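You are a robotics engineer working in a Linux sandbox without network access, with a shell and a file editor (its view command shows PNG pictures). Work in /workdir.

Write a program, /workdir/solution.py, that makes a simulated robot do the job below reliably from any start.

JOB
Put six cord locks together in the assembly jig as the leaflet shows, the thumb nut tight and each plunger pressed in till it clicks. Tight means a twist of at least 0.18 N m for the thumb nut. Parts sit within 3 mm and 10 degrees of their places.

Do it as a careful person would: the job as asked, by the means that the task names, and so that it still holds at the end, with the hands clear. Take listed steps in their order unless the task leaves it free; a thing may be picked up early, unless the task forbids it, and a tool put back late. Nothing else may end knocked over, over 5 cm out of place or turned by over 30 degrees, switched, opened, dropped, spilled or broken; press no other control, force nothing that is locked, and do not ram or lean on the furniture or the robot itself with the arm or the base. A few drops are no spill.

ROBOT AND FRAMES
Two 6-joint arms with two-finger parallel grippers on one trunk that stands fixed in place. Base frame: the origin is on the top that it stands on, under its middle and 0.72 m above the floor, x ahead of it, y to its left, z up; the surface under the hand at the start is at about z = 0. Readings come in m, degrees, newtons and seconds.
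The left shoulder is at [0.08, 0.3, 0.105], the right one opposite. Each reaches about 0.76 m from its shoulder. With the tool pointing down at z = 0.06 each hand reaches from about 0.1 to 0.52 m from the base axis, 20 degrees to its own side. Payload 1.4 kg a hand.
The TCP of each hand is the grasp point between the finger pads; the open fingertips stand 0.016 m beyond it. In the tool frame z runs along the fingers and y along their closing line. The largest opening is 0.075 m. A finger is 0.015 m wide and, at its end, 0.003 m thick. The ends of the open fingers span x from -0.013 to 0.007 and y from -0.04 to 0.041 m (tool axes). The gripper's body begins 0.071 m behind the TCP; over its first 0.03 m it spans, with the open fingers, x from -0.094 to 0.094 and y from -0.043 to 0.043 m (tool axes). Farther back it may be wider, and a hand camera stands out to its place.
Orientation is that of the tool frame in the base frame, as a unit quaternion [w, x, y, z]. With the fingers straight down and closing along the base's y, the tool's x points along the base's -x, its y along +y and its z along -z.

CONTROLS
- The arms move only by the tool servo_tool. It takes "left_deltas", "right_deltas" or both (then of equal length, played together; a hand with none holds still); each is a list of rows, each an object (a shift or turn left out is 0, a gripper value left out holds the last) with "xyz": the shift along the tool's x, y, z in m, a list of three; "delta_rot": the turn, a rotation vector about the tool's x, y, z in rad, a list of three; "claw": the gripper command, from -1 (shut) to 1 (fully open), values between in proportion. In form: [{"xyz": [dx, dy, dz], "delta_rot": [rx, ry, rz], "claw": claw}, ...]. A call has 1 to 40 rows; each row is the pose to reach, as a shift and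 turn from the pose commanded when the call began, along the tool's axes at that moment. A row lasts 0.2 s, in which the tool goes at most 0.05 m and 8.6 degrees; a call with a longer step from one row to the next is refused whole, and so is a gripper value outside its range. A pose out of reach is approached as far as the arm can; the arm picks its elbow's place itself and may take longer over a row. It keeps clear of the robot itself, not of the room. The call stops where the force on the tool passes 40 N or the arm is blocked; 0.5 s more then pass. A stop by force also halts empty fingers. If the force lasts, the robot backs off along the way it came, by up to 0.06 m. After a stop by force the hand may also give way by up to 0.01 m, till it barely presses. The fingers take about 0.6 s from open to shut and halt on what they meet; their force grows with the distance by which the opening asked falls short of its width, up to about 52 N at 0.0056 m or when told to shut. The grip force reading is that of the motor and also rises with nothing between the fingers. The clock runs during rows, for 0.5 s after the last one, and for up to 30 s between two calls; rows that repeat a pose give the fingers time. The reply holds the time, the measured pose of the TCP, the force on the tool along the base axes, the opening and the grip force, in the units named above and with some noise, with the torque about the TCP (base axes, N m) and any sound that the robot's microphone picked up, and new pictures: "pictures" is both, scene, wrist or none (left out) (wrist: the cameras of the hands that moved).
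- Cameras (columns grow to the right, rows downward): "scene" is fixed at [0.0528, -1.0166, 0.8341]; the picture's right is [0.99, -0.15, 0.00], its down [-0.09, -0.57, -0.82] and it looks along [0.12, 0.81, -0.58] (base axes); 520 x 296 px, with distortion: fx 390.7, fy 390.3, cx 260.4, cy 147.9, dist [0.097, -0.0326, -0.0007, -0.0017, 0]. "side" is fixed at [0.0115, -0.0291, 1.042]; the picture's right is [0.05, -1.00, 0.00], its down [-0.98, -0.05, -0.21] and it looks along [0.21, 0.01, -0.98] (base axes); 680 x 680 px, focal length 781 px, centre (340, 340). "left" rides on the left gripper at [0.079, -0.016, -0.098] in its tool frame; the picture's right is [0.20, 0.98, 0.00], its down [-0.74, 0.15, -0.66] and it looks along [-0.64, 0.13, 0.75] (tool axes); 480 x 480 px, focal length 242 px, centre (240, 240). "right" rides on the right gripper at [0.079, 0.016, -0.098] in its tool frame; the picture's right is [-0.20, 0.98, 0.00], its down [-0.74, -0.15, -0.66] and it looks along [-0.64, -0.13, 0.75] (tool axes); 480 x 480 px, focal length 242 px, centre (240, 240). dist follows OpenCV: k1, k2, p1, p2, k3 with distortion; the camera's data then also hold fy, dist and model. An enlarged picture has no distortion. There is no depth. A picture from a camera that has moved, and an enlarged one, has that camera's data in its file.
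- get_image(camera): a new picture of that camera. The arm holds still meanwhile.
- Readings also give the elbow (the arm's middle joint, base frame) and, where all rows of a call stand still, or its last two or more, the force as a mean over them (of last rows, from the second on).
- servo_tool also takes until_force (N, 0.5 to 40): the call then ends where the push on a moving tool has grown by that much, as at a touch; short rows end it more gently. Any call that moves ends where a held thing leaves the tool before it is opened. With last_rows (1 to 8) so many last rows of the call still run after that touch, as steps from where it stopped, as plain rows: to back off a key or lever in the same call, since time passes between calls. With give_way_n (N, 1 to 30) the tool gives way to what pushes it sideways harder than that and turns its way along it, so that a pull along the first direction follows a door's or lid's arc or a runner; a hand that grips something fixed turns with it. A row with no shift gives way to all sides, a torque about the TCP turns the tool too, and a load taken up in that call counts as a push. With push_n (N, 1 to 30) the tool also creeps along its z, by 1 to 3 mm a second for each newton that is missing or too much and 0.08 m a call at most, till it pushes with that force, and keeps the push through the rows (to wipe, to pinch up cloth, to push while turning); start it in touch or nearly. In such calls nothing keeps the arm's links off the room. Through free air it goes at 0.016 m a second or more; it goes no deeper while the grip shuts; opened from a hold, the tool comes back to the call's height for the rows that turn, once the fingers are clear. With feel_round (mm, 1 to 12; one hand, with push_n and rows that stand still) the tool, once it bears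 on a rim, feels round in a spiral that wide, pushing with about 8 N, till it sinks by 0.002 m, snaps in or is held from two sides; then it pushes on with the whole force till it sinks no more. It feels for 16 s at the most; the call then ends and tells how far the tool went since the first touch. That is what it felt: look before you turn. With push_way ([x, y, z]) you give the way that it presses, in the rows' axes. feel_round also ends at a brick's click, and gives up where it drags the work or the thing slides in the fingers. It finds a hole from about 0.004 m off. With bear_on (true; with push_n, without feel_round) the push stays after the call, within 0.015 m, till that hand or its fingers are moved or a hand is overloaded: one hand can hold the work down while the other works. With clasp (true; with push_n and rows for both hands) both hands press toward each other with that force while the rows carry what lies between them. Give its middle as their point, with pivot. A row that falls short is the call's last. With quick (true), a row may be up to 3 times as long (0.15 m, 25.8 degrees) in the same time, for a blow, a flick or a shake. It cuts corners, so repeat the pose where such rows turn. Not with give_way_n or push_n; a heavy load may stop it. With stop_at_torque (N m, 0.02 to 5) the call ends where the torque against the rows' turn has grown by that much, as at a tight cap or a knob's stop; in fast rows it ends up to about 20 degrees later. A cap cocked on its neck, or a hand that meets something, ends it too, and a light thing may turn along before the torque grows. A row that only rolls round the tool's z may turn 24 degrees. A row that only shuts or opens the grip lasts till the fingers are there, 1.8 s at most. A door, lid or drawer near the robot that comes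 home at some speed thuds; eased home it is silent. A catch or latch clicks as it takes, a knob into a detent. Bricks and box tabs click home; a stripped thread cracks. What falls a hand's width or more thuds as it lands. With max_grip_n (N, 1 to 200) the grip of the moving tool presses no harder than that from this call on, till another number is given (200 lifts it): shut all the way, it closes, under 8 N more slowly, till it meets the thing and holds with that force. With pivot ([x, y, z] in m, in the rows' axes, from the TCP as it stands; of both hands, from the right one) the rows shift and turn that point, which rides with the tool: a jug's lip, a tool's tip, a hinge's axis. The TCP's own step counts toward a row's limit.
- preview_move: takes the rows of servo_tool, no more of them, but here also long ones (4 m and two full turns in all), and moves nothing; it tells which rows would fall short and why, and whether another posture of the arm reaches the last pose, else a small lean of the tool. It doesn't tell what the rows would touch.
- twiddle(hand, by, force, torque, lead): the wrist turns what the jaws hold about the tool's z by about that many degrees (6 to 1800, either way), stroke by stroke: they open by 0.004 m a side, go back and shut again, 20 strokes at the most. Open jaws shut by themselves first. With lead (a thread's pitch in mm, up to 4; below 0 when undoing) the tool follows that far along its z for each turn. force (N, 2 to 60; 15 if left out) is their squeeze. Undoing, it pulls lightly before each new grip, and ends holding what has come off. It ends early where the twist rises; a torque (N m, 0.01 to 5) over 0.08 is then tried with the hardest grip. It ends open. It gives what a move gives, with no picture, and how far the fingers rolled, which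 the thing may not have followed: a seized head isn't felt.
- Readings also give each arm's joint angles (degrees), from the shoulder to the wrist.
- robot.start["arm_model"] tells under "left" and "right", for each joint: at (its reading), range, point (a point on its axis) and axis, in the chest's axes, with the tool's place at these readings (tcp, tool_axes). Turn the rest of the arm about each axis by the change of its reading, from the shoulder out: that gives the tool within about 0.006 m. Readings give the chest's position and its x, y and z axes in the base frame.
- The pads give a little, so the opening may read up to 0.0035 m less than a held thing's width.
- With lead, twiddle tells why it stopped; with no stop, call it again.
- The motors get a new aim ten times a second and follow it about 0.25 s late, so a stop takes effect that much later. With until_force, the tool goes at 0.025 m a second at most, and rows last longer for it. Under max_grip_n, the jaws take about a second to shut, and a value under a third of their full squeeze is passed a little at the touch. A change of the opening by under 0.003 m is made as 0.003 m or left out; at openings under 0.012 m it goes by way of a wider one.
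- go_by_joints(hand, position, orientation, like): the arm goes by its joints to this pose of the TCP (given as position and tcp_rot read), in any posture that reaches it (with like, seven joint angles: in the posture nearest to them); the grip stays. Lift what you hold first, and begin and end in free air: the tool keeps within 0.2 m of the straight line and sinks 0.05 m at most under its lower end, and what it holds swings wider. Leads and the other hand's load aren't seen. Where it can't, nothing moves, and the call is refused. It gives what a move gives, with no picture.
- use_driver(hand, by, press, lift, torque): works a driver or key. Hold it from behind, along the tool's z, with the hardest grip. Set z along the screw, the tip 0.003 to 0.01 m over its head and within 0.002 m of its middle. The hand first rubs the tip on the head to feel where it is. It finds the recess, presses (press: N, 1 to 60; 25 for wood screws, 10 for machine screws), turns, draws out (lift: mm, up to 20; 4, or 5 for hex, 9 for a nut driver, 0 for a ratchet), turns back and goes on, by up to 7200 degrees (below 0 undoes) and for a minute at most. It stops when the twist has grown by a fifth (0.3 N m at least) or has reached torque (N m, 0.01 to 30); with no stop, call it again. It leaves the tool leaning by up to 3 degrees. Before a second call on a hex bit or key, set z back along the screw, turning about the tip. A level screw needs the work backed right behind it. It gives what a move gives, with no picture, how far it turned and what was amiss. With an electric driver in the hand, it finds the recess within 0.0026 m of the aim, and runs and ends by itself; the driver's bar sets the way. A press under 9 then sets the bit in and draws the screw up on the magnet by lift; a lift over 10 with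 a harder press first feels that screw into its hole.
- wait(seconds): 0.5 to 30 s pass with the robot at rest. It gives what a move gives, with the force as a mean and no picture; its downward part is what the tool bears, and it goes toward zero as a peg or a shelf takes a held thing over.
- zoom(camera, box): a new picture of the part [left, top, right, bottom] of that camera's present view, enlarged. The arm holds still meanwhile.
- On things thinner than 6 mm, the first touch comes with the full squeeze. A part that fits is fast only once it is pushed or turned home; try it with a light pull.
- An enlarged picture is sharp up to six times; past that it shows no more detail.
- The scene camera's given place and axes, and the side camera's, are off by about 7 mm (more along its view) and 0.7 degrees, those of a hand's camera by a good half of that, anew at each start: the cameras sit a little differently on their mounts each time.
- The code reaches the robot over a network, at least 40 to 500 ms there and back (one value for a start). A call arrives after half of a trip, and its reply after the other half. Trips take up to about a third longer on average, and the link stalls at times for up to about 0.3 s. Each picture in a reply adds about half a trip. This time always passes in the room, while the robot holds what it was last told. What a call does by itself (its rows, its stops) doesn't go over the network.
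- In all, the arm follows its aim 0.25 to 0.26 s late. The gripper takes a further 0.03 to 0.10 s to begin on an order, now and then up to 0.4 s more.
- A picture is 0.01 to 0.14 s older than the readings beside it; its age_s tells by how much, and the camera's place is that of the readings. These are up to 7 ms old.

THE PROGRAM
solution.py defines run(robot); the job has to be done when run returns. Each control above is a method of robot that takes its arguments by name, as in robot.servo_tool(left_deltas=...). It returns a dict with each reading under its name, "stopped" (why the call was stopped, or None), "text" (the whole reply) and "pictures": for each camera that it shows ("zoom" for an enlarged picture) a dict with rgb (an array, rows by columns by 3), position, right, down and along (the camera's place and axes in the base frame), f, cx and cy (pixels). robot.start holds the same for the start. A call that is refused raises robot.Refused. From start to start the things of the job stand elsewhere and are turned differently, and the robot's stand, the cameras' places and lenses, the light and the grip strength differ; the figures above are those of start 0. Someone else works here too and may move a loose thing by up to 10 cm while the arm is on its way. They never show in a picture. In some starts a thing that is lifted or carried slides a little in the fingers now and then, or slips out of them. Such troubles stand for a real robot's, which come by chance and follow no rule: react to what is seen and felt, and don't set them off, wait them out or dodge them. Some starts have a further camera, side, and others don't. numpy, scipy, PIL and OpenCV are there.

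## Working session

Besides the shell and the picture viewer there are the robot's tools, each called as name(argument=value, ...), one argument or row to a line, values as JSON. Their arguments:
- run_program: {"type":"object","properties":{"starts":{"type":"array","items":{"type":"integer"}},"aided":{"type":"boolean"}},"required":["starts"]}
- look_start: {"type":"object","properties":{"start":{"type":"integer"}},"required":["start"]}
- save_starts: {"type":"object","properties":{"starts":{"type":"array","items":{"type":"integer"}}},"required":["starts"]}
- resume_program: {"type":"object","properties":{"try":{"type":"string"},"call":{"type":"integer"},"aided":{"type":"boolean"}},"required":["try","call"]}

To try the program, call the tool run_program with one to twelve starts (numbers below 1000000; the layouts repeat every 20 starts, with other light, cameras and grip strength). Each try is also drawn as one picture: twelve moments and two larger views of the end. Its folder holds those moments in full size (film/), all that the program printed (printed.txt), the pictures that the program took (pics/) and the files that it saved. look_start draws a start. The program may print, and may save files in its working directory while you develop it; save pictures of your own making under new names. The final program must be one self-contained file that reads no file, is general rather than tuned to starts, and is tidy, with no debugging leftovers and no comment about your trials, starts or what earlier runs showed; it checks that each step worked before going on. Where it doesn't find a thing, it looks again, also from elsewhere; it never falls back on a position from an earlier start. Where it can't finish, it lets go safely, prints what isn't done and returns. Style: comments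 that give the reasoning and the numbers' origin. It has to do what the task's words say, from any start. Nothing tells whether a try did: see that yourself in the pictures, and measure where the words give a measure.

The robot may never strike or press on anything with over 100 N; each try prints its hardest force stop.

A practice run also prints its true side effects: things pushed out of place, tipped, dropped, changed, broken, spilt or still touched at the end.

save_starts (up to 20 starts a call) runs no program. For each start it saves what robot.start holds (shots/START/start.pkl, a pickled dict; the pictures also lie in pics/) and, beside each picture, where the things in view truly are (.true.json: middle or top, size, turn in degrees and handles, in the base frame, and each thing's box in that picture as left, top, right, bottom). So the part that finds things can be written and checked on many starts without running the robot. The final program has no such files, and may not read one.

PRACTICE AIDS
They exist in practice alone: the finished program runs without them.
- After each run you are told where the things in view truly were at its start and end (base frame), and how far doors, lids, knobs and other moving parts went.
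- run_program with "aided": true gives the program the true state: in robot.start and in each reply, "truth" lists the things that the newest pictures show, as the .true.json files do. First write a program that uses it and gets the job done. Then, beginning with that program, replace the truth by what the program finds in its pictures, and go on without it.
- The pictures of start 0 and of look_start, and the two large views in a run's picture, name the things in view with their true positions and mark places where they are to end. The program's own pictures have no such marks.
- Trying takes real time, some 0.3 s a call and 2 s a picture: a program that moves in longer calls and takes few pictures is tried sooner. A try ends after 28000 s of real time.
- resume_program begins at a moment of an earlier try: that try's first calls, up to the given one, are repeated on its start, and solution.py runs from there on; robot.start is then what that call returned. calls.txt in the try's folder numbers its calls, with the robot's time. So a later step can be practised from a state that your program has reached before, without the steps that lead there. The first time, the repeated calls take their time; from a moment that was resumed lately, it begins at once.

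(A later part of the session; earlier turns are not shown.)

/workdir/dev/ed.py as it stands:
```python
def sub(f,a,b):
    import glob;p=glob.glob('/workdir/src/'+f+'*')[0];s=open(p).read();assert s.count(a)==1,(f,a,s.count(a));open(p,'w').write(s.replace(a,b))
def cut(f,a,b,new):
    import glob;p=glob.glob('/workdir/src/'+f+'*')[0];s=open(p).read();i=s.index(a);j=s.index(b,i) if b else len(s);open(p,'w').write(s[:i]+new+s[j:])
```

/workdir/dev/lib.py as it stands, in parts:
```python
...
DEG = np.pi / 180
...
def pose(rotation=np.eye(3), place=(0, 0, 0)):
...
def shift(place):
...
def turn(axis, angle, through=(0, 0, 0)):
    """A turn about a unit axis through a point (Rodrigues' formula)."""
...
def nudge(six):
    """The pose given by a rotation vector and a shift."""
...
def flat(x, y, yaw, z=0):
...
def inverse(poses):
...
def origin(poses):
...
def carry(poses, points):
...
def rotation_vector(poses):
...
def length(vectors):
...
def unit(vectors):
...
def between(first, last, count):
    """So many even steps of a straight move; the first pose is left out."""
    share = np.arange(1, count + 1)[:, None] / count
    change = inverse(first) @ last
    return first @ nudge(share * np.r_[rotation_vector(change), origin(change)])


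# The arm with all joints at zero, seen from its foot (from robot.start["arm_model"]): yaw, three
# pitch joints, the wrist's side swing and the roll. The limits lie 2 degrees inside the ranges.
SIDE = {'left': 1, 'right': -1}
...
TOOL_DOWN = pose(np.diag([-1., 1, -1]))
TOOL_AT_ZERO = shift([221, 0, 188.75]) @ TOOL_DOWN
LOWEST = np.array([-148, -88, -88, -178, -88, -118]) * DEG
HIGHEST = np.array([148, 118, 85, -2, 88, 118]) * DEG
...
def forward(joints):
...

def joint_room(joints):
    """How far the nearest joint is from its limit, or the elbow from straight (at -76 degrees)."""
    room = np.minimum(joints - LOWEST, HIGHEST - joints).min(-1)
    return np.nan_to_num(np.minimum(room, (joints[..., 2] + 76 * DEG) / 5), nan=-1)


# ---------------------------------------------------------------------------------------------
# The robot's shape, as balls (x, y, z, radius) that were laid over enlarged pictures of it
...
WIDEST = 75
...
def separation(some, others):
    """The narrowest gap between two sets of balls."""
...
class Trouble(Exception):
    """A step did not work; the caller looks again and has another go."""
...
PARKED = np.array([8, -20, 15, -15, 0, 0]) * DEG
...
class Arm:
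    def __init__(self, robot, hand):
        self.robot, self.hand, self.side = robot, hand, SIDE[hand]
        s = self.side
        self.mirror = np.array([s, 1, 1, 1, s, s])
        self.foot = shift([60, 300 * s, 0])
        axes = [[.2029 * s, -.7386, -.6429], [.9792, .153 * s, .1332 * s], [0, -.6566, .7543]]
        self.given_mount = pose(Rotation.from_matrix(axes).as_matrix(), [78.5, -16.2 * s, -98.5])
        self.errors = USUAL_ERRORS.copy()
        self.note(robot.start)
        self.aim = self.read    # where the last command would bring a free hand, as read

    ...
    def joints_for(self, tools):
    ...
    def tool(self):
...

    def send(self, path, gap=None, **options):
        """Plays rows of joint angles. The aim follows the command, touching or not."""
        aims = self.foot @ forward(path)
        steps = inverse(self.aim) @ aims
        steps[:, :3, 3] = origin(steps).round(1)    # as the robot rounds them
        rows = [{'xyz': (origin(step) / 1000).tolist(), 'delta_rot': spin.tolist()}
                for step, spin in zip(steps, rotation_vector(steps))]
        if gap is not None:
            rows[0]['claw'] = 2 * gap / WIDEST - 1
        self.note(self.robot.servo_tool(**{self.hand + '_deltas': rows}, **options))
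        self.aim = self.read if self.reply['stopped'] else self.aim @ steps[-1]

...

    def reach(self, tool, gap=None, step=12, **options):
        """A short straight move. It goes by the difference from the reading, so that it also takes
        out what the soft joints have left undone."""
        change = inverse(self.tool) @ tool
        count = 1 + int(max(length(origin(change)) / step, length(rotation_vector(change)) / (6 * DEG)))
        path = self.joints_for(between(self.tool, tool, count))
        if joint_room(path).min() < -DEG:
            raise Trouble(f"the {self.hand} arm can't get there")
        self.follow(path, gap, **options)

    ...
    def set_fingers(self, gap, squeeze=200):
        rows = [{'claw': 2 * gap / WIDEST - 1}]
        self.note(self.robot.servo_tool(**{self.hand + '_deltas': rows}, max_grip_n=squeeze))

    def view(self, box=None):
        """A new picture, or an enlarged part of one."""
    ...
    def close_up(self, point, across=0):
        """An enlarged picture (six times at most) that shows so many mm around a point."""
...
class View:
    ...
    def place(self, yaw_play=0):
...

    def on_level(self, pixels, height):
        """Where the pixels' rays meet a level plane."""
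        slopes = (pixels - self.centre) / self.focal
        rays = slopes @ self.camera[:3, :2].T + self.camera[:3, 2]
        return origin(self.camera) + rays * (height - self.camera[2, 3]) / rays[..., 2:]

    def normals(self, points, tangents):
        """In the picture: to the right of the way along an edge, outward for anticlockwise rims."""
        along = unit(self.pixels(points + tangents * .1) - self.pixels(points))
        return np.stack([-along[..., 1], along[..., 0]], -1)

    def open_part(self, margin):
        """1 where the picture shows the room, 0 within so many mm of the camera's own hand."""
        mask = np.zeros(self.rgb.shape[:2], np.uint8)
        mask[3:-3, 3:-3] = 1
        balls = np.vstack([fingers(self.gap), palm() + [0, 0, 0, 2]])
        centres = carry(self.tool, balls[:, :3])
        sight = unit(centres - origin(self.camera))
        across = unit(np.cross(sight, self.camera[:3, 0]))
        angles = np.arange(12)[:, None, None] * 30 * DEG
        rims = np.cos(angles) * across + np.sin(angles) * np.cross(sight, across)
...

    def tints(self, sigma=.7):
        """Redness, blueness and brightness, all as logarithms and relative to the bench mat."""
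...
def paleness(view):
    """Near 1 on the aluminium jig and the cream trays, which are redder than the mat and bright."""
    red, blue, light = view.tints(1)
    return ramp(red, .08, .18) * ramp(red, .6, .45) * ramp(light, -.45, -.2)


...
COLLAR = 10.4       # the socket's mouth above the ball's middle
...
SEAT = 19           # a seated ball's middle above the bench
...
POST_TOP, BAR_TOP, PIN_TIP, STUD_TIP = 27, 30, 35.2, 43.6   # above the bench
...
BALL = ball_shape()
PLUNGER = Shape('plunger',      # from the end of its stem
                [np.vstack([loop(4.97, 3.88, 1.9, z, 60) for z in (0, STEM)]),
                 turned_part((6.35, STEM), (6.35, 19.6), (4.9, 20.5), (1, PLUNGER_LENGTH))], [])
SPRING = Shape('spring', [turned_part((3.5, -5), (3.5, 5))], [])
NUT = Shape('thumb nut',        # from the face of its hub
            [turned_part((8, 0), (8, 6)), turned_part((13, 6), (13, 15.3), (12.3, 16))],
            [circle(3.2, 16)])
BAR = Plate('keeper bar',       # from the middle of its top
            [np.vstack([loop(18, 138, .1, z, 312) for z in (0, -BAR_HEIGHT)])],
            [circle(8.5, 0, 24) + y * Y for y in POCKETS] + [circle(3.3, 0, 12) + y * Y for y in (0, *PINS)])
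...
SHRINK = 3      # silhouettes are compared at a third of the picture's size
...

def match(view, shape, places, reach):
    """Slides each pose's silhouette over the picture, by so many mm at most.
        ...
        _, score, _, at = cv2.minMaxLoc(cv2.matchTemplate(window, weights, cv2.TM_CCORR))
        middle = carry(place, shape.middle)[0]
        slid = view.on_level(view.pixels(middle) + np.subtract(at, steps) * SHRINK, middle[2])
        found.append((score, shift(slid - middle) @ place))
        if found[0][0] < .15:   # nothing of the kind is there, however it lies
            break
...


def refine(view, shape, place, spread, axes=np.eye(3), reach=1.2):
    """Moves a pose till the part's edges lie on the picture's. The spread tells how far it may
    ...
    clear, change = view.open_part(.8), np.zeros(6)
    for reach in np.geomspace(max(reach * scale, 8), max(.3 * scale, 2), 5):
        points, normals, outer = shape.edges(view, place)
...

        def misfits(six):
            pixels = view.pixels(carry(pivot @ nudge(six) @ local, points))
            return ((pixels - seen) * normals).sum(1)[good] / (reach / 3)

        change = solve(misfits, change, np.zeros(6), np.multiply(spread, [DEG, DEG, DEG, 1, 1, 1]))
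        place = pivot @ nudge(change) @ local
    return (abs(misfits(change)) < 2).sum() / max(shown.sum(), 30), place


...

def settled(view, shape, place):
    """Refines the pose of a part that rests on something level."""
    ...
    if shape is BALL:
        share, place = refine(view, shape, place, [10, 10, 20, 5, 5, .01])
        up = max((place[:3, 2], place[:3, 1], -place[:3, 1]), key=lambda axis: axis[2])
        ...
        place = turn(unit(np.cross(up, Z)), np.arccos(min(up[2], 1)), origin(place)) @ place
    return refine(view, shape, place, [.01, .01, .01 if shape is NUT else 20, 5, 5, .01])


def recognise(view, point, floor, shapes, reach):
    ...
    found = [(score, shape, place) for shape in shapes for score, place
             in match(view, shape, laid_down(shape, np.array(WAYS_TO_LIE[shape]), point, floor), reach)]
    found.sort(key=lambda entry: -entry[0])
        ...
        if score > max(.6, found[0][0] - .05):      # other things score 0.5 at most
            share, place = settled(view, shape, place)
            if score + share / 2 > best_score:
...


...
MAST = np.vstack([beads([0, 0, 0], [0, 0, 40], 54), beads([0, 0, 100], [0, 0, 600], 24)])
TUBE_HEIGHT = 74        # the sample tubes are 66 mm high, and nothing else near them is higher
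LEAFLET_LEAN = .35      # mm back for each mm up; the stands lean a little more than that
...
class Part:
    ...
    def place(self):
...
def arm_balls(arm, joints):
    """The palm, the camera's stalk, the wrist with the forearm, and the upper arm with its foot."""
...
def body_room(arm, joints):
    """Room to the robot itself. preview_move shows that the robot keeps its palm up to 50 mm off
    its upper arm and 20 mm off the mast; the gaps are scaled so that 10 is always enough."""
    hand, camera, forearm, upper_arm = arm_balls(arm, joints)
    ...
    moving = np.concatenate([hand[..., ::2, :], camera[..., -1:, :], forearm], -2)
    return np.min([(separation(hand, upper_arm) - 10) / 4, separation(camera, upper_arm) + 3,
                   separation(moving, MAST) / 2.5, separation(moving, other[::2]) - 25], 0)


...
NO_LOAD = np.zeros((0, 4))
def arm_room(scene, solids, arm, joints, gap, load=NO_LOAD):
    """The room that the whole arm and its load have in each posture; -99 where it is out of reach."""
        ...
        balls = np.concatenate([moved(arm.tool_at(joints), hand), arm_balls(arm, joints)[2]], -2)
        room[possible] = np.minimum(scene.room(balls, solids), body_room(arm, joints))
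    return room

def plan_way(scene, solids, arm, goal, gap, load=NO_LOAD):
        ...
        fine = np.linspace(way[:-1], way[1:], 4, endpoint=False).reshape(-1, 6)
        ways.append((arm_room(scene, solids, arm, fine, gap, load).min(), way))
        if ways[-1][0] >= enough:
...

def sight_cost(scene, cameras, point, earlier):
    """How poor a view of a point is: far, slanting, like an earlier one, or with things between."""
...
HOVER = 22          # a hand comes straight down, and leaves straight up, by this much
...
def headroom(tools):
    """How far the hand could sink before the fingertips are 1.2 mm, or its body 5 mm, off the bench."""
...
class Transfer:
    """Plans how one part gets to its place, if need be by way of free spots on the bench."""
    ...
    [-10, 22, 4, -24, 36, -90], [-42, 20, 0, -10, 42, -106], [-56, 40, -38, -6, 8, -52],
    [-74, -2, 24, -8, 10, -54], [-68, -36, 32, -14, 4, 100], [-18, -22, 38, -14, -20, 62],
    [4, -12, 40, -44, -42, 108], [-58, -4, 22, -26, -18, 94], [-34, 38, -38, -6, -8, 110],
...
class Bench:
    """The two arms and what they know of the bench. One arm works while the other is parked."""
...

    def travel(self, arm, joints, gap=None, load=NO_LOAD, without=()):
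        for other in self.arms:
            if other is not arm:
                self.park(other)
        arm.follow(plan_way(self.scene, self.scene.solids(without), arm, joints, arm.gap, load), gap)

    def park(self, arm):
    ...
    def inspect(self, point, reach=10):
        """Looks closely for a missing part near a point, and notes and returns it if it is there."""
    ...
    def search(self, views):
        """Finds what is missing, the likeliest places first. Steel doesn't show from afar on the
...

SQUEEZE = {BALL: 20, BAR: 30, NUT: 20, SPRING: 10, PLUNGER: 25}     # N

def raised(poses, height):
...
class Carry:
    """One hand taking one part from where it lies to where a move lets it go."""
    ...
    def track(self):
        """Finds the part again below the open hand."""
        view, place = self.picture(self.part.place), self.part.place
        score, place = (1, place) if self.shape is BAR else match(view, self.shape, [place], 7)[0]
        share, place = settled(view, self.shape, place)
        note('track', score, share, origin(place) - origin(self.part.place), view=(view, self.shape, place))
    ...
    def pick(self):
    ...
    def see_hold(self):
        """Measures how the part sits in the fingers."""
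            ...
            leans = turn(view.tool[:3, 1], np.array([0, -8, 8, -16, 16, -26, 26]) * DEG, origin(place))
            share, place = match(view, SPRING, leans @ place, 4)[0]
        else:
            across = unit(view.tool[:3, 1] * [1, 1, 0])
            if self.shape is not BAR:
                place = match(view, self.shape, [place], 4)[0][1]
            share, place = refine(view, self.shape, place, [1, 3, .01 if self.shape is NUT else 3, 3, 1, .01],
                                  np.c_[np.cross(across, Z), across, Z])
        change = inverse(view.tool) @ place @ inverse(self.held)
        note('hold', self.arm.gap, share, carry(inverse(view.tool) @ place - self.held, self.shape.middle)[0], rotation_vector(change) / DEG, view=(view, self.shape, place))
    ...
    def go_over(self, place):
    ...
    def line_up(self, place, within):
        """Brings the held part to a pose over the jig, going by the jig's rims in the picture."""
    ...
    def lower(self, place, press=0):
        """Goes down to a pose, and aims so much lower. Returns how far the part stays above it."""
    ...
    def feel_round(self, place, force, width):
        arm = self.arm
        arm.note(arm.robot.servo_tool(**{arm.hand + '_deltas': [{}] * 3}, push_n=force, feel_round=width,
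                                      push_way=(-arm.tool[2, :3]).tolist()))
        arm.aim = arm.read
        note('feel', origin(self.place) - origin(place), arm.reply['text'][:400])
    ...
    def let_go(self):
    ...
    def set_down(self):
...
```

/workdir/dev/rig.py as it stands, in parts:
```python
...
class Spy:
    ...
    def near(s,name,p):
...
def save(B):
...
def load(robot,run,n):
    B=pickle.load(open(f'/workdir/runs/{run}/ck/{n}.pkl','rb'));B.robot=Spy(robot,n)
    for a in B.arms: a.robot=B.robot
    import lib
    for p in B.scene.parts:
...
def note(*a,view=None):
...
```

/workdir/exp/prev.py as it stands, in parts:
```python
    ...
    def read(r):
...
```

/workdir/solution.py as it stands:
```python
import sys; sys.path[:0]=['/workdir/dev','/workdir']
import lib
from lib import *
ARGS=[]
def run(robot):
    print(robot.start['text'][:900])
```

View /workdir/v/a.png

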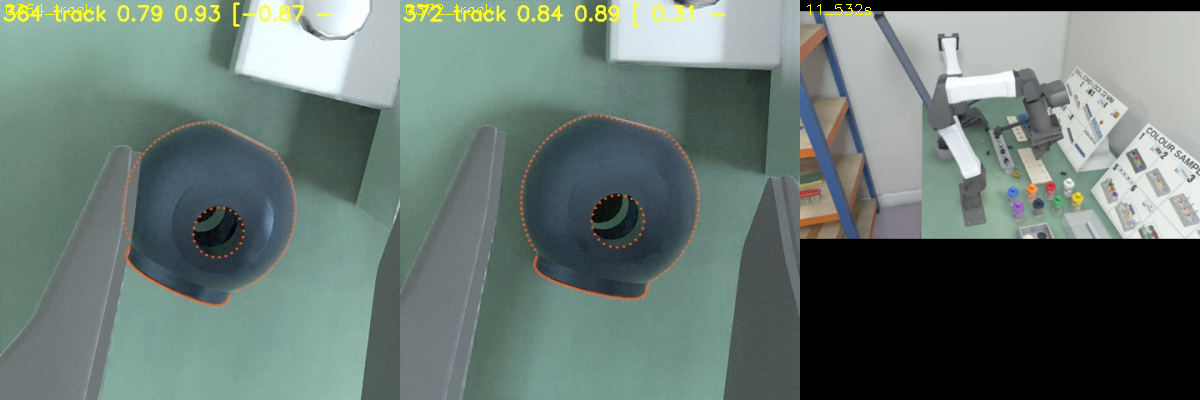

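```bash
cd /workdir && python3 - <<'E'
import sys;sys.path.insert(0,'dev')
from ed import *
cut('d_','    def send(self','    def reach(self','''    def rows(self, path):
        steps = inverse(self.aim) @ self.foot @ forward(path)
        return [{'xyz': (origin(step) / 1000).tolist(), 'delta_rot': spin.tolist()}
                for step, spin in zip(steps, rotation_vector(steps))]

    def servo(self, rows, **options):
        self.note(self.robot.servo_tool(**{self.hand + '_deltas': rows}, **options))

    def send(self, path, gap=None, **options):
        """Plays rows of joint angles. The aim follows the command, touching or not."""
        rows = self.rows(path)
        if gap is not None:
            rows[-1]['claw'] = 2 * gap / WIDEST - 1
        self.servo(rows, **options)
        self.aim = self.read if self.reply['stopped'] else self.foot @ forward(path[-1])

    def allows(self, path):
        """Near its own body the robot has the last word; what it turns down is remembered."""
        if body_room(self, path).min() > 10:
            return True
        path = path[::-(len(path) // 40 + 1)][::-1]
        answer = self.robot.preview_move(**{self.hand + '_deltas': self.rows(path)})['text']
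        if short := re.search(r'fall short: row (\\d+)', answer):
            self.refused.append(path[int(short[1]) - 1])
        return not short

    def follow(self, path, gap=None, **options):
        """Goes through free air. Calls are kept short, so that none turns by half a turn."""
        pieces = np.array_split(path, (len(path) + 19) // 20)
        for piece in pieces:
            self.send(piece, **(dict(options, gap=gap) if piece is pieces[-1] else {}))
            missed = length(origin(self.aim) - origin(self.read))
            self.aim = self.read
            if self.reply['stopped'] or missed > 12:
                raise Trouble(f"the {self.hand} arm didn't arrive: {self.reply['stopped']}")

''')
sub('d_','if joint_room(path).min() < -DEG:','if joint_room(path).min() < -DEG or not self.allows(path):')
sub('d_','''        rows = [{'claw': 2 * gap / WIDEST - 1}]
        self.note(self.robot.servo_tool(**{self.hand + '_deltas': rows}, max_grip_n=squeeze))
''','''        self.servo([{'claw': 2 * gap / WIDEST - 1}], max_grip_n=squeeze)
''')
sub('d_','''        self.note(robot.start)
''','''        self.refused = []
        self.note(robot.start)
''')
cut('i_','''    return np.min([(separation(hand''',None,'''    room = np.min([(separation(hand, upper_arm) - 10) / 4, separation(camera, upper_arm) + 3,
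                   separation(moving, MAST) / 2.5, separation(moving, other[::2]) - 25], 0)
    for refused in arm.refused:
        room[(room <= 10) & (abs(joints - refused).max(-1) < 12 * DEG)] = 0
    return room
''')
sub('j_','scene.room(balls, solids), body_room(arm, joints))','scene.room(balls, solids), 2 * body_room(arm, joints) - 10)')
cut('j_','        ways.append((arm_room','def sight_cost','''        room = arm_room(scene, solids, arm, fine, gap, load).min()
        if room < enough:
            ways.append((room, way))
        elif arm.allows(way):
            return way
    for room, way in sorted(ways, key=lambda entry: -entry[0]):
        if room > 2 and arm.allows(way):
            return way
    raise Trouble(f'the {arm.hand} arm has no clear way')


''')
s=open('dev/rig.py').read().replace("a.robot=B.robot\n","a.robot=B.robot;a.refused=getattr(a,'refused',[])\n");open('dev/rig.py','w').write(s)
E
python3 build.py exp/e2.py
```

```text
(no output)
```

resume_program(
  try="017_start120",
  call=360,
  aided=true,
)

```text
start 120: the program crashed; ended at 522 s after 3 calls; force stops 0; side effects: none; picture: runs/020_start120/film.png
truly, at the start (base frame, m): keeper bar middle [0.39, 0.098, 0.006], turned -90.0 degrees; cord lock ball middle [0.442, 0.092, 0.01], turned -42.0 degrees; small spring middle [0.445, 0.021, 0.005], turned -56.0 degrees; cord lock ball middle [0.205, 0.182, 0.01], turned 73.0 degrees; small spring middle [0.33, 0.102, 0.01], turned -83.0 degrees; cord lock ball middle [0.233, 0.309, 0.01], turned 35.0 degrees; small spring middle [0.467, -0.262, 0.005], turned -94.0 degrees; cord lock ball middle [0.191, 0.134, 0.009], turned 77.0 degrees; small spring middle [0.154, 0.041, 0.005], turned -142.0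 degrees; cord lock ball middle [0.337, -0.031, 0.01], turned -153.0 degrees; small spring middle [0.172, -0.201, 0.005], turned -19.0 degrees; cord lock ball middle [0.394, -0.177, 0.01], turned -115.0 degrees; small spring middle [0.255, -0.165, 0.005], turned 121.0 degrees; thumb nut middle [0.242, -0.21, 0.008], turned 103.0 degrees; loose plunger middle [0.148, 0.219, 0.006], turned -16.0 degrees; loose plunger middle [0.264, -0.024, 0.006], turned 167.0 degrees
truly, at the end (base frame, m): keeper bar middle [0.39, 0.098, 0.006], turned -90.0 degrees; cord lock ball middle [0.452, 0.121, 0.01], turned -40.0 degrees; small spring middle [0.445, 0.021, 0.005], turned -56.0 degrees; cord lock ball middle [0.22, 0.078, 0.019], turned 91.0 degrees; small spring middle [0.33, 0.102, 0.01], turned -83.0 degrees; cord lock ball middle [0.22, 0.046, 0.019], turned -89.0 degrees; small spring middle [0.467, -0.262, 0.005], turned -94.0 degrees; cord lock ball middle [0.191, 0.134, 0.009], turned 77.0 degrees; small spring middle [0.154, 0.041, 0.005], turned -142.0 degrees; cord lock ball middle [0.22, -0.069, 0.019], turned -91.0 degrees; small spring middle [0.172, -0.201, 0.005], turned -19.0 degrees; cord lock ball middle [0.22, -0.133, 0.019], turned -92.0 degrees; small spring middle [0.255, -0.165, 0.005], turned 121.0 degrees; thumb nut middle [0.242, -0.21, 0.008], turned 103.0 degrees; loose plunger middle [0.148, 0.219, 0.006], turned -16.0 degrees; loose plunger middle [0.264, -0.024, 0.006], turned 167.0 degrees
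362 move 18.78 False [0.   1.   0.   8.99]

Traceback (most recent call last):
  File "solution.py", line 14, in run
    C=Carry(B,p,m);C.pick()
                   ~~~~~~^^
  File "/workdir/dev/lib.py", line 1569, in pick
    self.bench.travel(arm, arm.joints_for(raised(part.place @ grip, HOVER)), self.opening(part.place @ grip))
    ~~~~~~~~~~~~~~~~~^^^^^^^^^^^^^^^^^^^^^^^^^^^^^^^^^^^^^^^^^^^^^^^^^^^^^^^^^^^^^^^^^^^^^^^^^^^^^^^^^^^^^^^^
  File "/workdir/dev/lib.py", line 1413, in travel
    arm.follow(plan_way(self.scene, self.scene.solids(without), arm, joints, arm.gap, load), gap)
               ~~~~~~~~^^^^^^^^^^^^^^^^^^^^^^^^^^^^^^^^^^^^^^^^^^^^^^^^^^^^^^^^^^^^^^^^^^^^
  File "/workdir/dev/lib.py", line 1173, in plan_way
    raise Trouble(f'the {arm.hand} arm has no clear way')
lib.Trouble: the left arm has no clear way
```

```bash
cd /workdir && tail -1 runs/020_start120/replies.txt | cut -c150-600; cat > exp/e3.py <<'E'
def run(robot):
    import pickle
    B=Bench(robot);[B.park(a) for a in B.arms];rng=np.random.default_rng(1);out=[]
    for a in B.arms:
        n=20000;r=rng.uniform(120,420,n);th=rng.uniform(-100,60,n)*DEG*a.side
        T=flat(60+r*np.cos(th),300*a.side+r*np.sin(th),rng.uniform(0,7,n),rng.uniform(12,70,n))@TOOL_DOWN@turn(Y,rng.uniform(-55,55,n)*DEG)
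        T=T[(headroom(T)>0)&(length(origin(T))>90)];J=a.joints_for(T);J=J[joint_room(J)>2*DEG];b=body_room(a,J);J=J[(b<32)&(b>3)][:450]
        for j in J:
            path=np.linspace(a.joints,j,21)[1:]
            try: t=robot.preview_move(**{a.hand+'_deltas':a.rows(path)})['text']
            except robot.Refused as e: t='REF '+str(e)
            out.append((a.hand,path,t))
    pickle.dump(out,open('p.pkl','wb'))
E
python3 build.py exp/e3.py
```

```text
0.3390874701036573, 1.88541173654563]})} || left hand would fall short: row 16, 17, 18, 19, 20 (row 16: the arm would meet the robot's body; short by 0.002 m and 5.0 degrees; no clear posture reaches the last pose from here; it does with the tool turned by [3.0, 15.0, -1.0] degrees about the base axes)
```

run_program(
  starts=[120],
  aided=true,
)

```text
start 120: the program ran to its end; ended at 98 s after 902 calls; force stops 0; side effects: none; picture: runs/021_start120/film.png
truly, at the start (base frame, m): keeper bar middle [0.39, 0.098, 0.006], turned -90.0 degrees; cord lock ball middle [0.442, 0.092, 0.01], turned -42.0 degrees; small spring middle [0.445, 0.021, 0.005], turned -56.0 degrees; cord lock ball middle [0.205, 0.182, 0.01], turned 73.0 degrees; small spring middle [0.33, 0.102, 0.01], turned -83.0 degrees; cord lock ball middle [0.233, 0.309, 0.01], turned 35.0 degrees; small spring middle [0.467, -0.262, 0.005], turned -94.0 degrees; cord lock ball middle [0.191, 0.134, 0.009], turned 77.0 degrees; small spring middle [0.154, 0.041, 0.005], turned -142.0 degrees; cord lock ball middle [0.337, -0.031, 0.01], turned -153.0 degrees; small spring middle [0.172, -0.201, 0.005], turned -19.0 degrees; cord lock ball middle [0.394, -0.177, 0.01], turned -115.0 degrees; small spring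 middle [0.255, -0.165, 0.005], turned 121.0 degrees; thumb nut middle [0.242, -0.21, 0.008], turned 103.0 degrees; loose plunger middle [0.148, 0.219, 0.006], turned -16.0 degrees; loose plunger middle [0.264, -0.024, 0.006], turned 167.0 degrees
truly, at the end (base frame, m): keeper bar middle [0.39, 0.098, 0.006], turned -90.0 degrees; cord lock ball middle [0.442, 0.092, 0.01], turned -42.0 degrees; small spring middle [0.445, 0.021, 0.005], turned -56.0 degrees; cord lock ball middle [0.205, 0.182, 0.01], turned 73.0 degrees; small spring middle [0.33, 0.102, 0.01], turned -83.0 degrees; cord lock ball middle [0.233, 0.309, 0.01], turned 35.0 degrees; small spring middle [0.467, -0.262, 0.005], turned -94.0 degrees; cord lock ball middle [0.191, 0.134, 0.009], turned 77.0 degrees; small spring middle [0.154, 0.041, 0.005], turned -142.0 degrees; cord lock ball middle [0.337, -0.031, 0.01], turned -153.0 degrees; small spring middle [0.172, -0.201, 0.005], turned -19.0 degrees; cord lock ball middle [0.394, -0.177, 0.01], turned -115.0 degrees; small spring middle [0.255, -0.165, 0.005], turned 121.0 degrees; thumb nut middle [0.242, -0.21, 0.008], turned 103.0 degrees; loose plunger middle [0.148, 0.219, 0.006], turned -16.0 degrees; loose plunger middle [0.264, -0.024, 0.006], turned 167.0 degrees
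```

```bash
cd /workdir/dev && cat > t9.py <<'E'
from d import *
import collections
B=pickle.load(open('/workdir/runs/016_start120/ck/255.pkl','rb'));A={a.hand:a for a in B.arms};a=A['left']
ok=[];bad=[];why=collections.Counter()
for h,path,t in pickle.load(open(glob.glob('/workdir/runs/021*/p.pkl')[0],'rb')):
    m=re.search(r'fall short: row (\d+)[^(]*\(row \d+: ([^;]*)',t);path=path*A[h].mirror;why[m[2] if m else t[:30]]+=1
    if m:
        k=int(m[1])-1;ok+=list(path[max(k-3,0):max(k-1,0)])
        if 'body' in m[2]: bad.append(path[k])
    elif 'REF' not in t: ok+=list(path[-3:])
def seps(j):
    hand,cam,fore,up=arm_balls(a,j)
    return np.c_[separation(hand,up[:,:2]),separation(hand,up[:,2:]),separation(cam,up),separation(hand,MAST),separation(cam,MAST),separation(fore,MAST)]
ok=np.array(ok);bad=np.array(bad);so,sb=seps(ok),seps(bad);a.refused=[]
print(why);print(np.percentile(so,[0,.5,2],axis=0).round());b=body_room(a,bad);print(np.sort(b).round()[::4])
for k in np.argsort(-b)[:12]: print((bad[k]/DEG).round(),sb[k].round())
E
python3 t9.py
```

```text
Counter({'every row is in reach': 827, "the arm would meet the robot's body": 60, 'joint 6 at its end (1 is at the shoulder)': 13})
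[[ 36.  23.  -1.   8.   8. -12.]
 [ 50.  27.   3.  22.  18.  21.]
 [ 58.  32.  10.  37.  34.  36.]]
[-23.  -6.  -0.   1.   5.   5.   6.   6.   6.   7.   8.  10.  10.  11.  12.]
[ 75. -31.  61. -52. -49. -59.] [ 99.  74.  55. 379. 357. 170.]
[-55.   8.  35. -12. -15.  20.] [ 83.  68.  49. 102. 129. 157.]
[-62. -45.  67. -57.  14.  19.] [ 86.  61.  12. 123. 153. 142.]
[-52.   2.  43. -23. -21.  34.] [ 83.  59.  77.  90. 109. 167.]
[-63.  21.  29. -18. -39.  45.] [146. 115. 129.  10.  31. 123.]
[-37. -49.  67. -55.  30.  29.] [ 84.  58.  24. 217. 166. 212.]
[ 95. -17.  64. -46. -44.  88.] [ 57.  57.  95. 357. 414. 234.]
[-54. -13.  59. -41. -26.  76.] [ 63.  55.  94.  68.  53. 155.]
[ -77.   33.   -7.  -13.  -47. -108.] [293. 185. 241.  28. 123.  60.]
[ -79.   -4.   36.  -25.  -23. -101.] [141. 114. 166.   9. 104.  54.]
[-45.   6.  46. -23. -27.  40.] [ 73.  52.  88.  94. 103. 187.]
[-70. -19.  55. -36.  -3.  79.] [ 71.  51.  97.  67.  61. 101.]
```

```bash
cd /workdir && python3 - <<'E'
import sys;sys.path.insert(0,'dev')
from ed import *
import pickle,re,numpy as np
print([(np.degrees(p[int(re.search(r'row (\d+)',t)[1])-1,4:]).round().tolist()) for h,p,t in pickle.load(open('runs/021_start120/p.pkl','rb')) if 'joint 6' in t][:13])
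sub('d_','body_room(self, path).min() > 10','body_room(self, path).min() > SURELY_CLEAR')
sub('i_','(room <= 10)','(room <= SURELY_CLEAR)')
sub('i_','''its upper arm and 20 mm off the mast; the gaps are scaled so that 10 is always enough."""''','''its upper arm and 20 mm off the mast; the gaps are scaled so that 10 is mostly enough."""''')
sub('i_','TUBE_HEIGHT = 74','SURELY_CLEAR = 18       # of the robot itself, in the scale of body_room\nTUBE_HEIGHT = 74')
cut('l_','        arm.note(arm.robot.servo_tool','        arm.aim = arm.read','''        arm.servo([{}] * 3, push_n=force, feel_round=width, push_way=(-arm.tool[2, :3]).tolist())
''')
E
cat > src/m_job.py <<'E'
# ---------------------------------------------------------------------------------------------
# The job
# ---------------------------------------------------------------------------------------------

MOUTH = SEAT + COLLAR       # the height of a seated ball's socket
# Where each kind of part is let go over its place: the yaws that fit, and heights with their costs.
RELEASES = {BALL: ((90, 270), ((SEAT + .5, 0), (SEAT + 3, 2))),
            BAR: ((0, 180), ((BAR_TOP, 0),)),
            NUT: (range(0, 360, 15), ((STUD_TIP - 2, 0),)),
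            SPRING: (range(0, 360, 15), ((MOUTH + .5, 0), (MOUTH + 2.5, 2))),
            PLUNGER: ((90, 270), ((MOUTH - 6, 0),))}


class Job(Bench):
    def __init__(self, robot):
        super().__init__(robot)
        self.luck = np.random.default_rng(0)

    def plan(self, part, places):
        """The next move toward one of these places along the jig, as far as the robot allows it."""
        yaws, heights = RELEASES[part.shape]
        goals = [(self.scene.jig @ flat(0, y, yaw * DEG, z), cost)
                 for y in places for yaw in yaws for z, cost in heights]
        for _ in range(8):
            move = Transfer(self.scene, self.arms, part, goals, self.luck).plan()
            note('move', part.shape.name, part.middle, move.cost, move.arm.hand, move.last, part.place[2, :3])
            self.make_way_for(move.arm)
            ends = move.arm.joints_for(np.array([part.place, move.release]) @ move.grip)
            if all(map(move.arm.allows_posture, ends)):
                return move
        raise Trouble(f"the robot's body is in the way of the {part.shape.name}")
E
python3 - <<'E'
import sys;sys.path.insert(0,'/workdir/dev')
from ed import *
sub('k_','''    def travel(self, arm, joints, gap=None, load=NO_LOAD, without=()):
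        for other in self.arms:
            if other is not arm:
                self.park(other)
''','''    def make_way_for(self, arm):
        for other in self.arms:
            if other is not arm:
                self.park(other)

    def travel(self, arm, joints, gap=None, load=NO_LOAD, without=()):
        self.make_way_for(arm)
''')
sub('d_','''    def follow(self''','''    def allows_posture(self, joints):
        parked = PARKED * self.mirror
        return body_room(self, joints[None])[0] > SURELY_CLEAR or self.allows(
            np.vstack([np.linspace(self.joints, parked, 9)[1:], np.linspace(parked, joints, 25)[1:]]))

    def follow(self''')
E
cat > exp/e2.py <<'E'
from rig import *
def fetch(B,p,ys):
    for _ in range(4):
        m=B.plan(p,ys);C=Carry(B,p,m);C.pick()
        if m.last: return C,m,p
        C.set_down();B.scene.parts.remove(p);p=B.inspect(p.middle)
def run(robot):
    B=load(robot,'017_start120',360);S=B.scene;R=B.robot;free=[-73,41];t0=time.time();B.__class__=Job;B.luck=np.random.default_rng(0)
    S.parts=[p for p in S.parts if p.fitted or p.shape is not BALL]
    try:
      for at in ([188,136,0],[449,122,0]):
        C,m,p=fetch(B,B.inspect(np.array(at)),[free.pop()])
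        C.go_over(raised(m.release,HOVER));C.see_hold();C.line_up(raised(m.release,9),.5);C.lower(m.release)
        C.let_go();C.track();note('true',R.near('ball',p.middle),origin(m.release),time.time()-t0);p.fitted=True;save(B)
      C,m,p=fetch(B,S.parts[0],[0]);C.go_over(raised(m.release,30));C.see_hold();C.line_up(raised(m.release,19),.4)
      if C.lower(m.release,2)>2: C.feel_round(m.release,10,3)
      C.let_go();C.track();note('true',R.near('bar',p.middle));p.fitted=True;save(B)
      C,m,p=fetch(B,[p for p in S.parts if p.shape is NUT][0],[0])
      C.go_over(raised(m.release,15));C.see_hold();C.line_up(raised(m.release,5),.4);C.lower(m.release,2);a=C.arm
      for k in range(4):
        a.note(R.twiddle(hand=a.hand,by=1800,force=15,torque=.3,lead=1));note('tw',origin(C.place),a.joints/DEG,[l for l in a.reply['text'].split('\n') if not re.match(r'(left|right)_|chest',l)])
        v=a.close_up(origin(C.place),50);note('nut',R.near('nut',p.middle),view=(v,NUT,C.place));p.place=C.place;save(B)
    finally: print(''.join(l for l in open('log.txt') if l.split()[1] not in ('line','down')))
E
python3 build.py exp/e2.py
```

```text
[[38.0, -76.0], [-16.0, -103.0], [9.0, -98.0], [-19.0, 84.0], [-36.0, 71.0], [2.0, 96.0], [-25.0, 114.0], [-19.0, 79.0], [-16.0, 101.0], [-39.0, 86.0], [-17.0, 90.0], [-33.0, 79.0], [-16.0, 104.0]]
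```

resume_program(
  try="017_start120",
  call=360,
  aided=true,
)

```text
start 120: the program crashed; ended at 537 s after 25 calls; force stops 0; side effects: ball is still touched; picture: runs/022_start120/film.png
truly, at the start (base frame, m): keeper bar middle [0.39, 0.098, 0.006], turned -90.0 degrees; cord lock ball middle [0.442, 0.092, 0.01], turned -42.0 degrees; small spring middle [0.445, 0.021, 0.005], turned -56.0 degrees; cord lock ball middle [0.205, 0.182, 0.01], turned 73.0 degrees; small spring middle [0.33, 0.102, 0.01], turned -83.0 degrees; cord lock ball middle [0.233, 0.309, 0.01], turned 35.0 degrees; small spring middle [0.467, -0.262, 0.005], turned -94.0 degrees; cord lock ball middle [0.191, 0.134, 0.009], turned 77.0 degrees; small spring middle [0.154, 0.041, 0.005], turned -142.0 degrees; cord lock ball middle [0.337, -0.031, 0.01], turned -153.0 degrees; small spring middle [0.172, -0.201, 0.005], turned -19.0 degrees; cord lock ball middle [0.394, -0.177, 0.01], turned -115.0 degrees; small spring middle [0.255, -0.165, 0.005], turned 121.0 degrees; thumb nut middle [0.242, -0.21, 0.008], turned 103.0 degrees; loose plunger middle [0.148, 0.219, 0.006], turned -16.0 degrees; loose plunger middle [0.264, -0.024, 0.006], turned 167.0 degrees
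truly, at the end (base frame, m): keeper bar middle [0.39, 0.098, 0.006], turned -90.0 degrees; cord lock ball middle [0.452, 0.121, 0.01], turned -40.0 degrees; small spring middle [0.445, 0.021, 0.005], turned -56.0 degrees; cord lock ball middle [0.22, 0.078, 0.019], turned 91.0 degrees; small spring middle [0.33, 0.102, 0.01], turned -83.0 degrees; cord lock ball middle [0.22, 0.046, 0.019], turned -89.0 degrees; small spring middle [0.467, -0.262, 0.005], turned -94.0 degrees; cord lock ball middle [0.194, 0.127, 0.059], turned 77.0 degrees; small spring middle [0.154, 0.041, 0.005], turned -142.0 degrees; cord lock ball middle [0.22, -0.069, 0.019], turned -91.0 degrees; small spring middle [0.172, -0.201, 0.005], turned -19.0 degrees; cord lock ball middle [0.22, -0.133, 0.019], turned -92.0 degrees; small spring middle [0.255, -0.165, 0.005], turned 121.0 degrees; thumb nut middle [0.242, -0.21, 0.008], turned 103.0 degrees; loose plunger middle [0.148, 0.219, 0.006], turned -16.0 degrees; loose plunger middle [0.264, -0.024, 0.006], turned 167.0 degrees
362 move ball [188.3  135.46   8.99] 18.78 left False [0. 1. 0.]
363 move ball [188.3  135.46   8.99] 19.04 left False [0. 1. 0.]
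368 track 0.69 0.44 [3.35 0.06 0.02]
371 track 0.72 0.48 [-0.08  0.82  0.02]
383 hold 20.50 0.58 [-1.96  0.98  1.95] [-0.3   4.1  -1.35]

Traceback (most recent call last):
  File "solution.py", line 16, in run
    C,m,p=fetch(B,B.inspect(np.array(at)),[free.pop()])
          ~~~~~^^^^^^^^^^^^^^^^^^^^^^^^^^^^^^^^^^^^^^^^
  File "solution.py", line 10, in fetch
    C.set_down();B.scene.parts.remove(p);p=B.inspect(p.middle)
    ~~~~~~~~~~^^
  File "/workdir/dev/lib.py", line 1663, in set_down
    self.go_over(raised(tool @ self.held, HOVER))
    ~~~~~~~~~~~~^^^^^^^^^^^^^^^^^^^^^^^^^^^^^^^^^
  File "/workdir/dev/lib.py", line 1620, in go_over
    self.bench.travel(self.arm, self.arm.joints_for(place @ inverse(self.held)), None, load, [self.part])
    ~~~~~~~~~~~~~~~~~^^^^^^^^^^^^^^^^^^^^^^^^^^^^^^^^^^^^^^^^^^^^^^^^^^^^^^^^^^^^^^^^^^^^^^^^^^^^^^^^^^^^
  File "/workdir/dev/lib.py", line 1422, in travel
    arm.follow(plan_way(self.scene, self.scene.solids(without), arm, joints, arm.gap, load), gap)
    ~~~~~~~~~~^^^^^^^^^^^^^^^^^^^^^^^^^^^^^^^^^^^^^^^^^^^^^^^^^^^^^^^^^^^^^^^^^^^^^^^^^^^^^^^^^^^
  File "/workdir/dev/lib.py", line 319, in follow
    raise Trouble(f"the {self.hand} arm didn't arrive: {self.reply['stopped']}")
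lib.Trouble: the left arm didn't arrive: stopped in row 5 (left hand): the arm was blocked (upper arm on something outside); the commanded pose is now the measured one
```

```bash
cd /workdir/runs/022_start120; tail -2 replies.txt | cut -c1-800; python3 /workdir/mont.py 3 500 .7 v/0371*.jpg v/0383*.jpg $(ls film/* | tail -1); ls film | tail -3
```

```text
384 preview_move {'left_deltas': (33, {'xyz': [-0.022901281764869906, 0.08870952547746563, 0.01993686491507522], 'delta_rot': [-0.2817801232218829, 0.9756721548515712, -1.871494837139313]})} || every row is in reach
385 servo_tool {'left_deltas': (17, {'xyz': [-0.01491442035572868, 0.05333024671466876, 0.008030168389342294], 'delta_rot': [-0.16135545346364086, 0.4491992848140266, -0.8965748013366126]})} || clock: 537.3 | left_position: [0.189, 0.1269, 0.0718] | left_tcp_rot: [0.415, 0.039, 0.9, -0.128] | left_contact_force: [1.7, -7.5, -0.5] | left_wrist_torque: [-0.04, 0.01, -0.03] | left_finger_gap: 0.0205 | left_gripper_force: 17.5 | left_joint angles: [74.7, -43.3, 0.0, 153.6, 34.0, 129.9, 56.3] | left_elbow: [0.0169, 0.455, 0.297] | right_position: [0.2681, -0.3288, 0.1943] | right_tcp_rot: [0.173, 0.065, 0.983, -0.016] | right_contact_force: [-0.7, 1.4, 0.4] | right_wrist_torque: [0.01, 0.02, 0.0] | right_finger_gap: 0.0302 | right_gripper_force: 0.0 | right_joint angles: [-7.5, -19.8, 0.0, 104.
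09_537s.png
10_537s.png
11_537s.png
```

View /workdir/runs/022_start120/film.png

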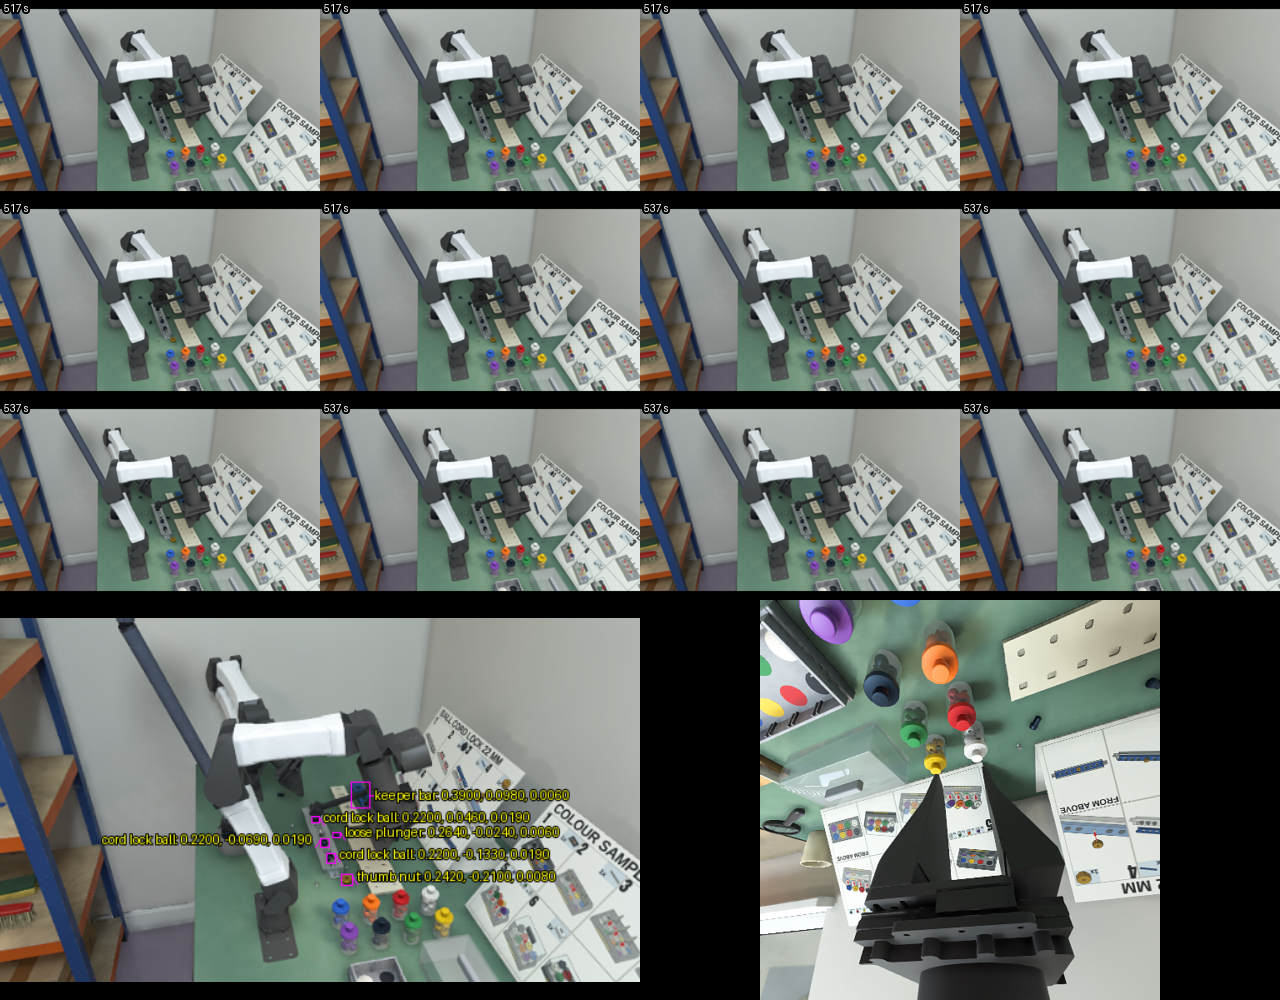

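View /workdir/v/a.png

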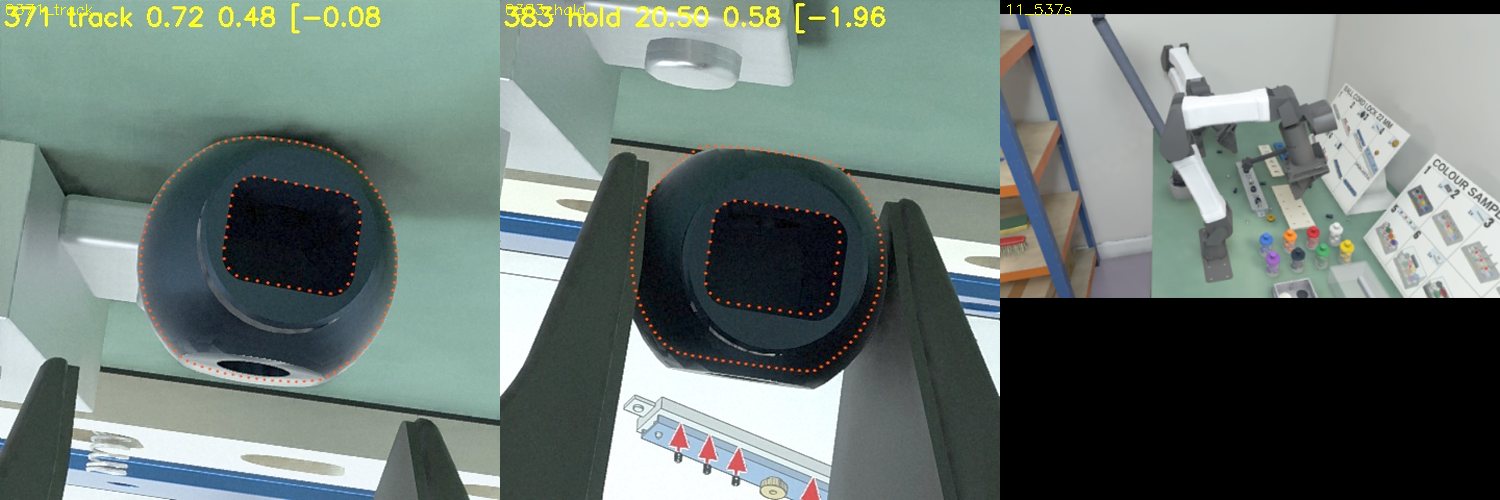

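```bash
cd /workdir && python3 - <<'E'
import sys;sys.path.insert(0,'dev')
from ed import *
cut('b_','def joint_room',None,'''def joint_room(joints):
    """How far the nearest joint is from its limit, or the elbow from straight (at -76 degrees).
    A wall can stand 195 mm beside an arm, so its bulky elbow leans out by 110 mm at most."""
    room = np.minimum(joints - LOWEST, HIGHEST - joints).min(-1)
    lean = (264 * np.sin(-joints[..., 1]) - 20) * abs(np.sin(joints[..., 0]))
    return np.nan_to_num(np.min([room, (joints[..., 2] + 76 * DEG) / 5, (110 - lean) / 264], 0), nan=-1)
''')
sub('b_','[-148, -88, -88, -178','[-148, -44, -88, -178')
sub('b_','lie 2 degrees inside the ranges.','lie 2 degrees inside the ranges,\n# but the shoulder leans back only half way: nothing looks behind the robot.')
sub('k_','[-68, -36, 32, -14, 4, 100]','[-68, -27, 27, -14, 4, 100]')
cut('h_','''        middle = carry(place, shape.middle)[0]
        slid''','        if found[0][0]','''        middle = carry(place, shape.middle)[0]
        slide = view.camera[:3, :2] @ np.subtract(at, steps) * SHRINK / view.scale(middle)
        found.append((score, along_sight(view, shape, shift(slide) @ place, middle, doubt)))
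''')
sub('h_','def match(view, shape, places, reach):','''def along_sight(view, shape, place, expected, doubt):
    """A picture tells no depth. This puts a part on its line of sight where its middle is nearest
    to the expected one; the doubt about that is so many times greater sideways than in height."""
    middle = carry(place, shape.middle)[0]
    sight = unit(middle - origin(view.camera))
    weighted = sight * [1, 1, doubt ** 2]
    return shift(sight * (weighted @ (expected - middle)) / (weighted @ sight)) @ place


def match(view, shape, places, reach, doubt):''')
cut('h_','def refine','    red, blue, light = view.tints(1)\n','''def refine(view, shape, place, spread, doubt, axes=np.eye(3)):
    """Moves a pose till the part's edges lie on the picture's. The spread tells how far it may
    turn about the axes (degrees). Returns the share of edges that fit, and the pose."""
    middle = carry(place, shape.middle)[0]
    pivot, scale = pose(axes, middle), view.scale(middle)
    local, sight = inverse(pivot) @ place, unit(middle - origin(view.camera))
    weighted = sight * [1, 1, doubt ** 2]
    sideways = np.eye(3) - np.outer(sight, weighted) / (weighted @ sight) * (shape is not BAR)

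    def changed(six):
        return shift(sideways @ six[3:]) @ pivot @ nudge(six * [1, 1, 1, 0, 0, 0]) @ local

''')
sub('h_','max(reach * scale, 8)','max(1.2 * scale, 8)')
sub('h_','carry(pivot @ nudge(six) @ local, points)','carry(changed(six), points)')
sub('h_','''np.multiply(spread, [DEG, DEG, DEG, 1, 1, 1]))
        place = pivot @ nudge(change) @ local''','''np.r_[np.multiply(spread, DEG), 5, 5, 5])
        place = changed(change)''')
sub('h_','def settled(view, shape, place)','def settled(view, shape, place, doubt)')
sub('h_','[10, 10, 20, 5, 5, .01])','[10, 10, 20], doubt)')
sub('h_','else 20, 5, 5, .01])','else 20], doubt)')
sub('h_','point, floor), reach)]','point, floor), reach, 30)]')
sub('h_','share, place = settled(view, shape, place)','share, place = settled(view, shape, place, 30)')
sub('l_','[place], 7)[0]','[place], 7, DOUBT)[0]')
sub('l_','settled(view, self.shape, place)','settled(view, self.shape, place, DOUBT)')
sub('l_','leans @ place, 4)','leans @ place, 4, DOUBT)')
cut('l_','            across = unit','        change = inv','''            if self.shape is not BAR:
                place = match(view, self.shape, [place], 4, DOUBT)[0][1]
            spread = [1, 3, .01 if self.shape is NUT else 3]
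            share, place = refine(view, self.shape, place, spread, DOUBT, view.tool[:3, :3])
''')
sub('l_','SQUEEZE = ','DOUBT = 3       # a hand knows its place to about 1.5 mm sideways and 0.5 mm in height\nSQUEEZE = ')
cut('e_','    def on_level','    def normals','')
E
python3 build.py exp/e2.py
```

```text
(no output)
```

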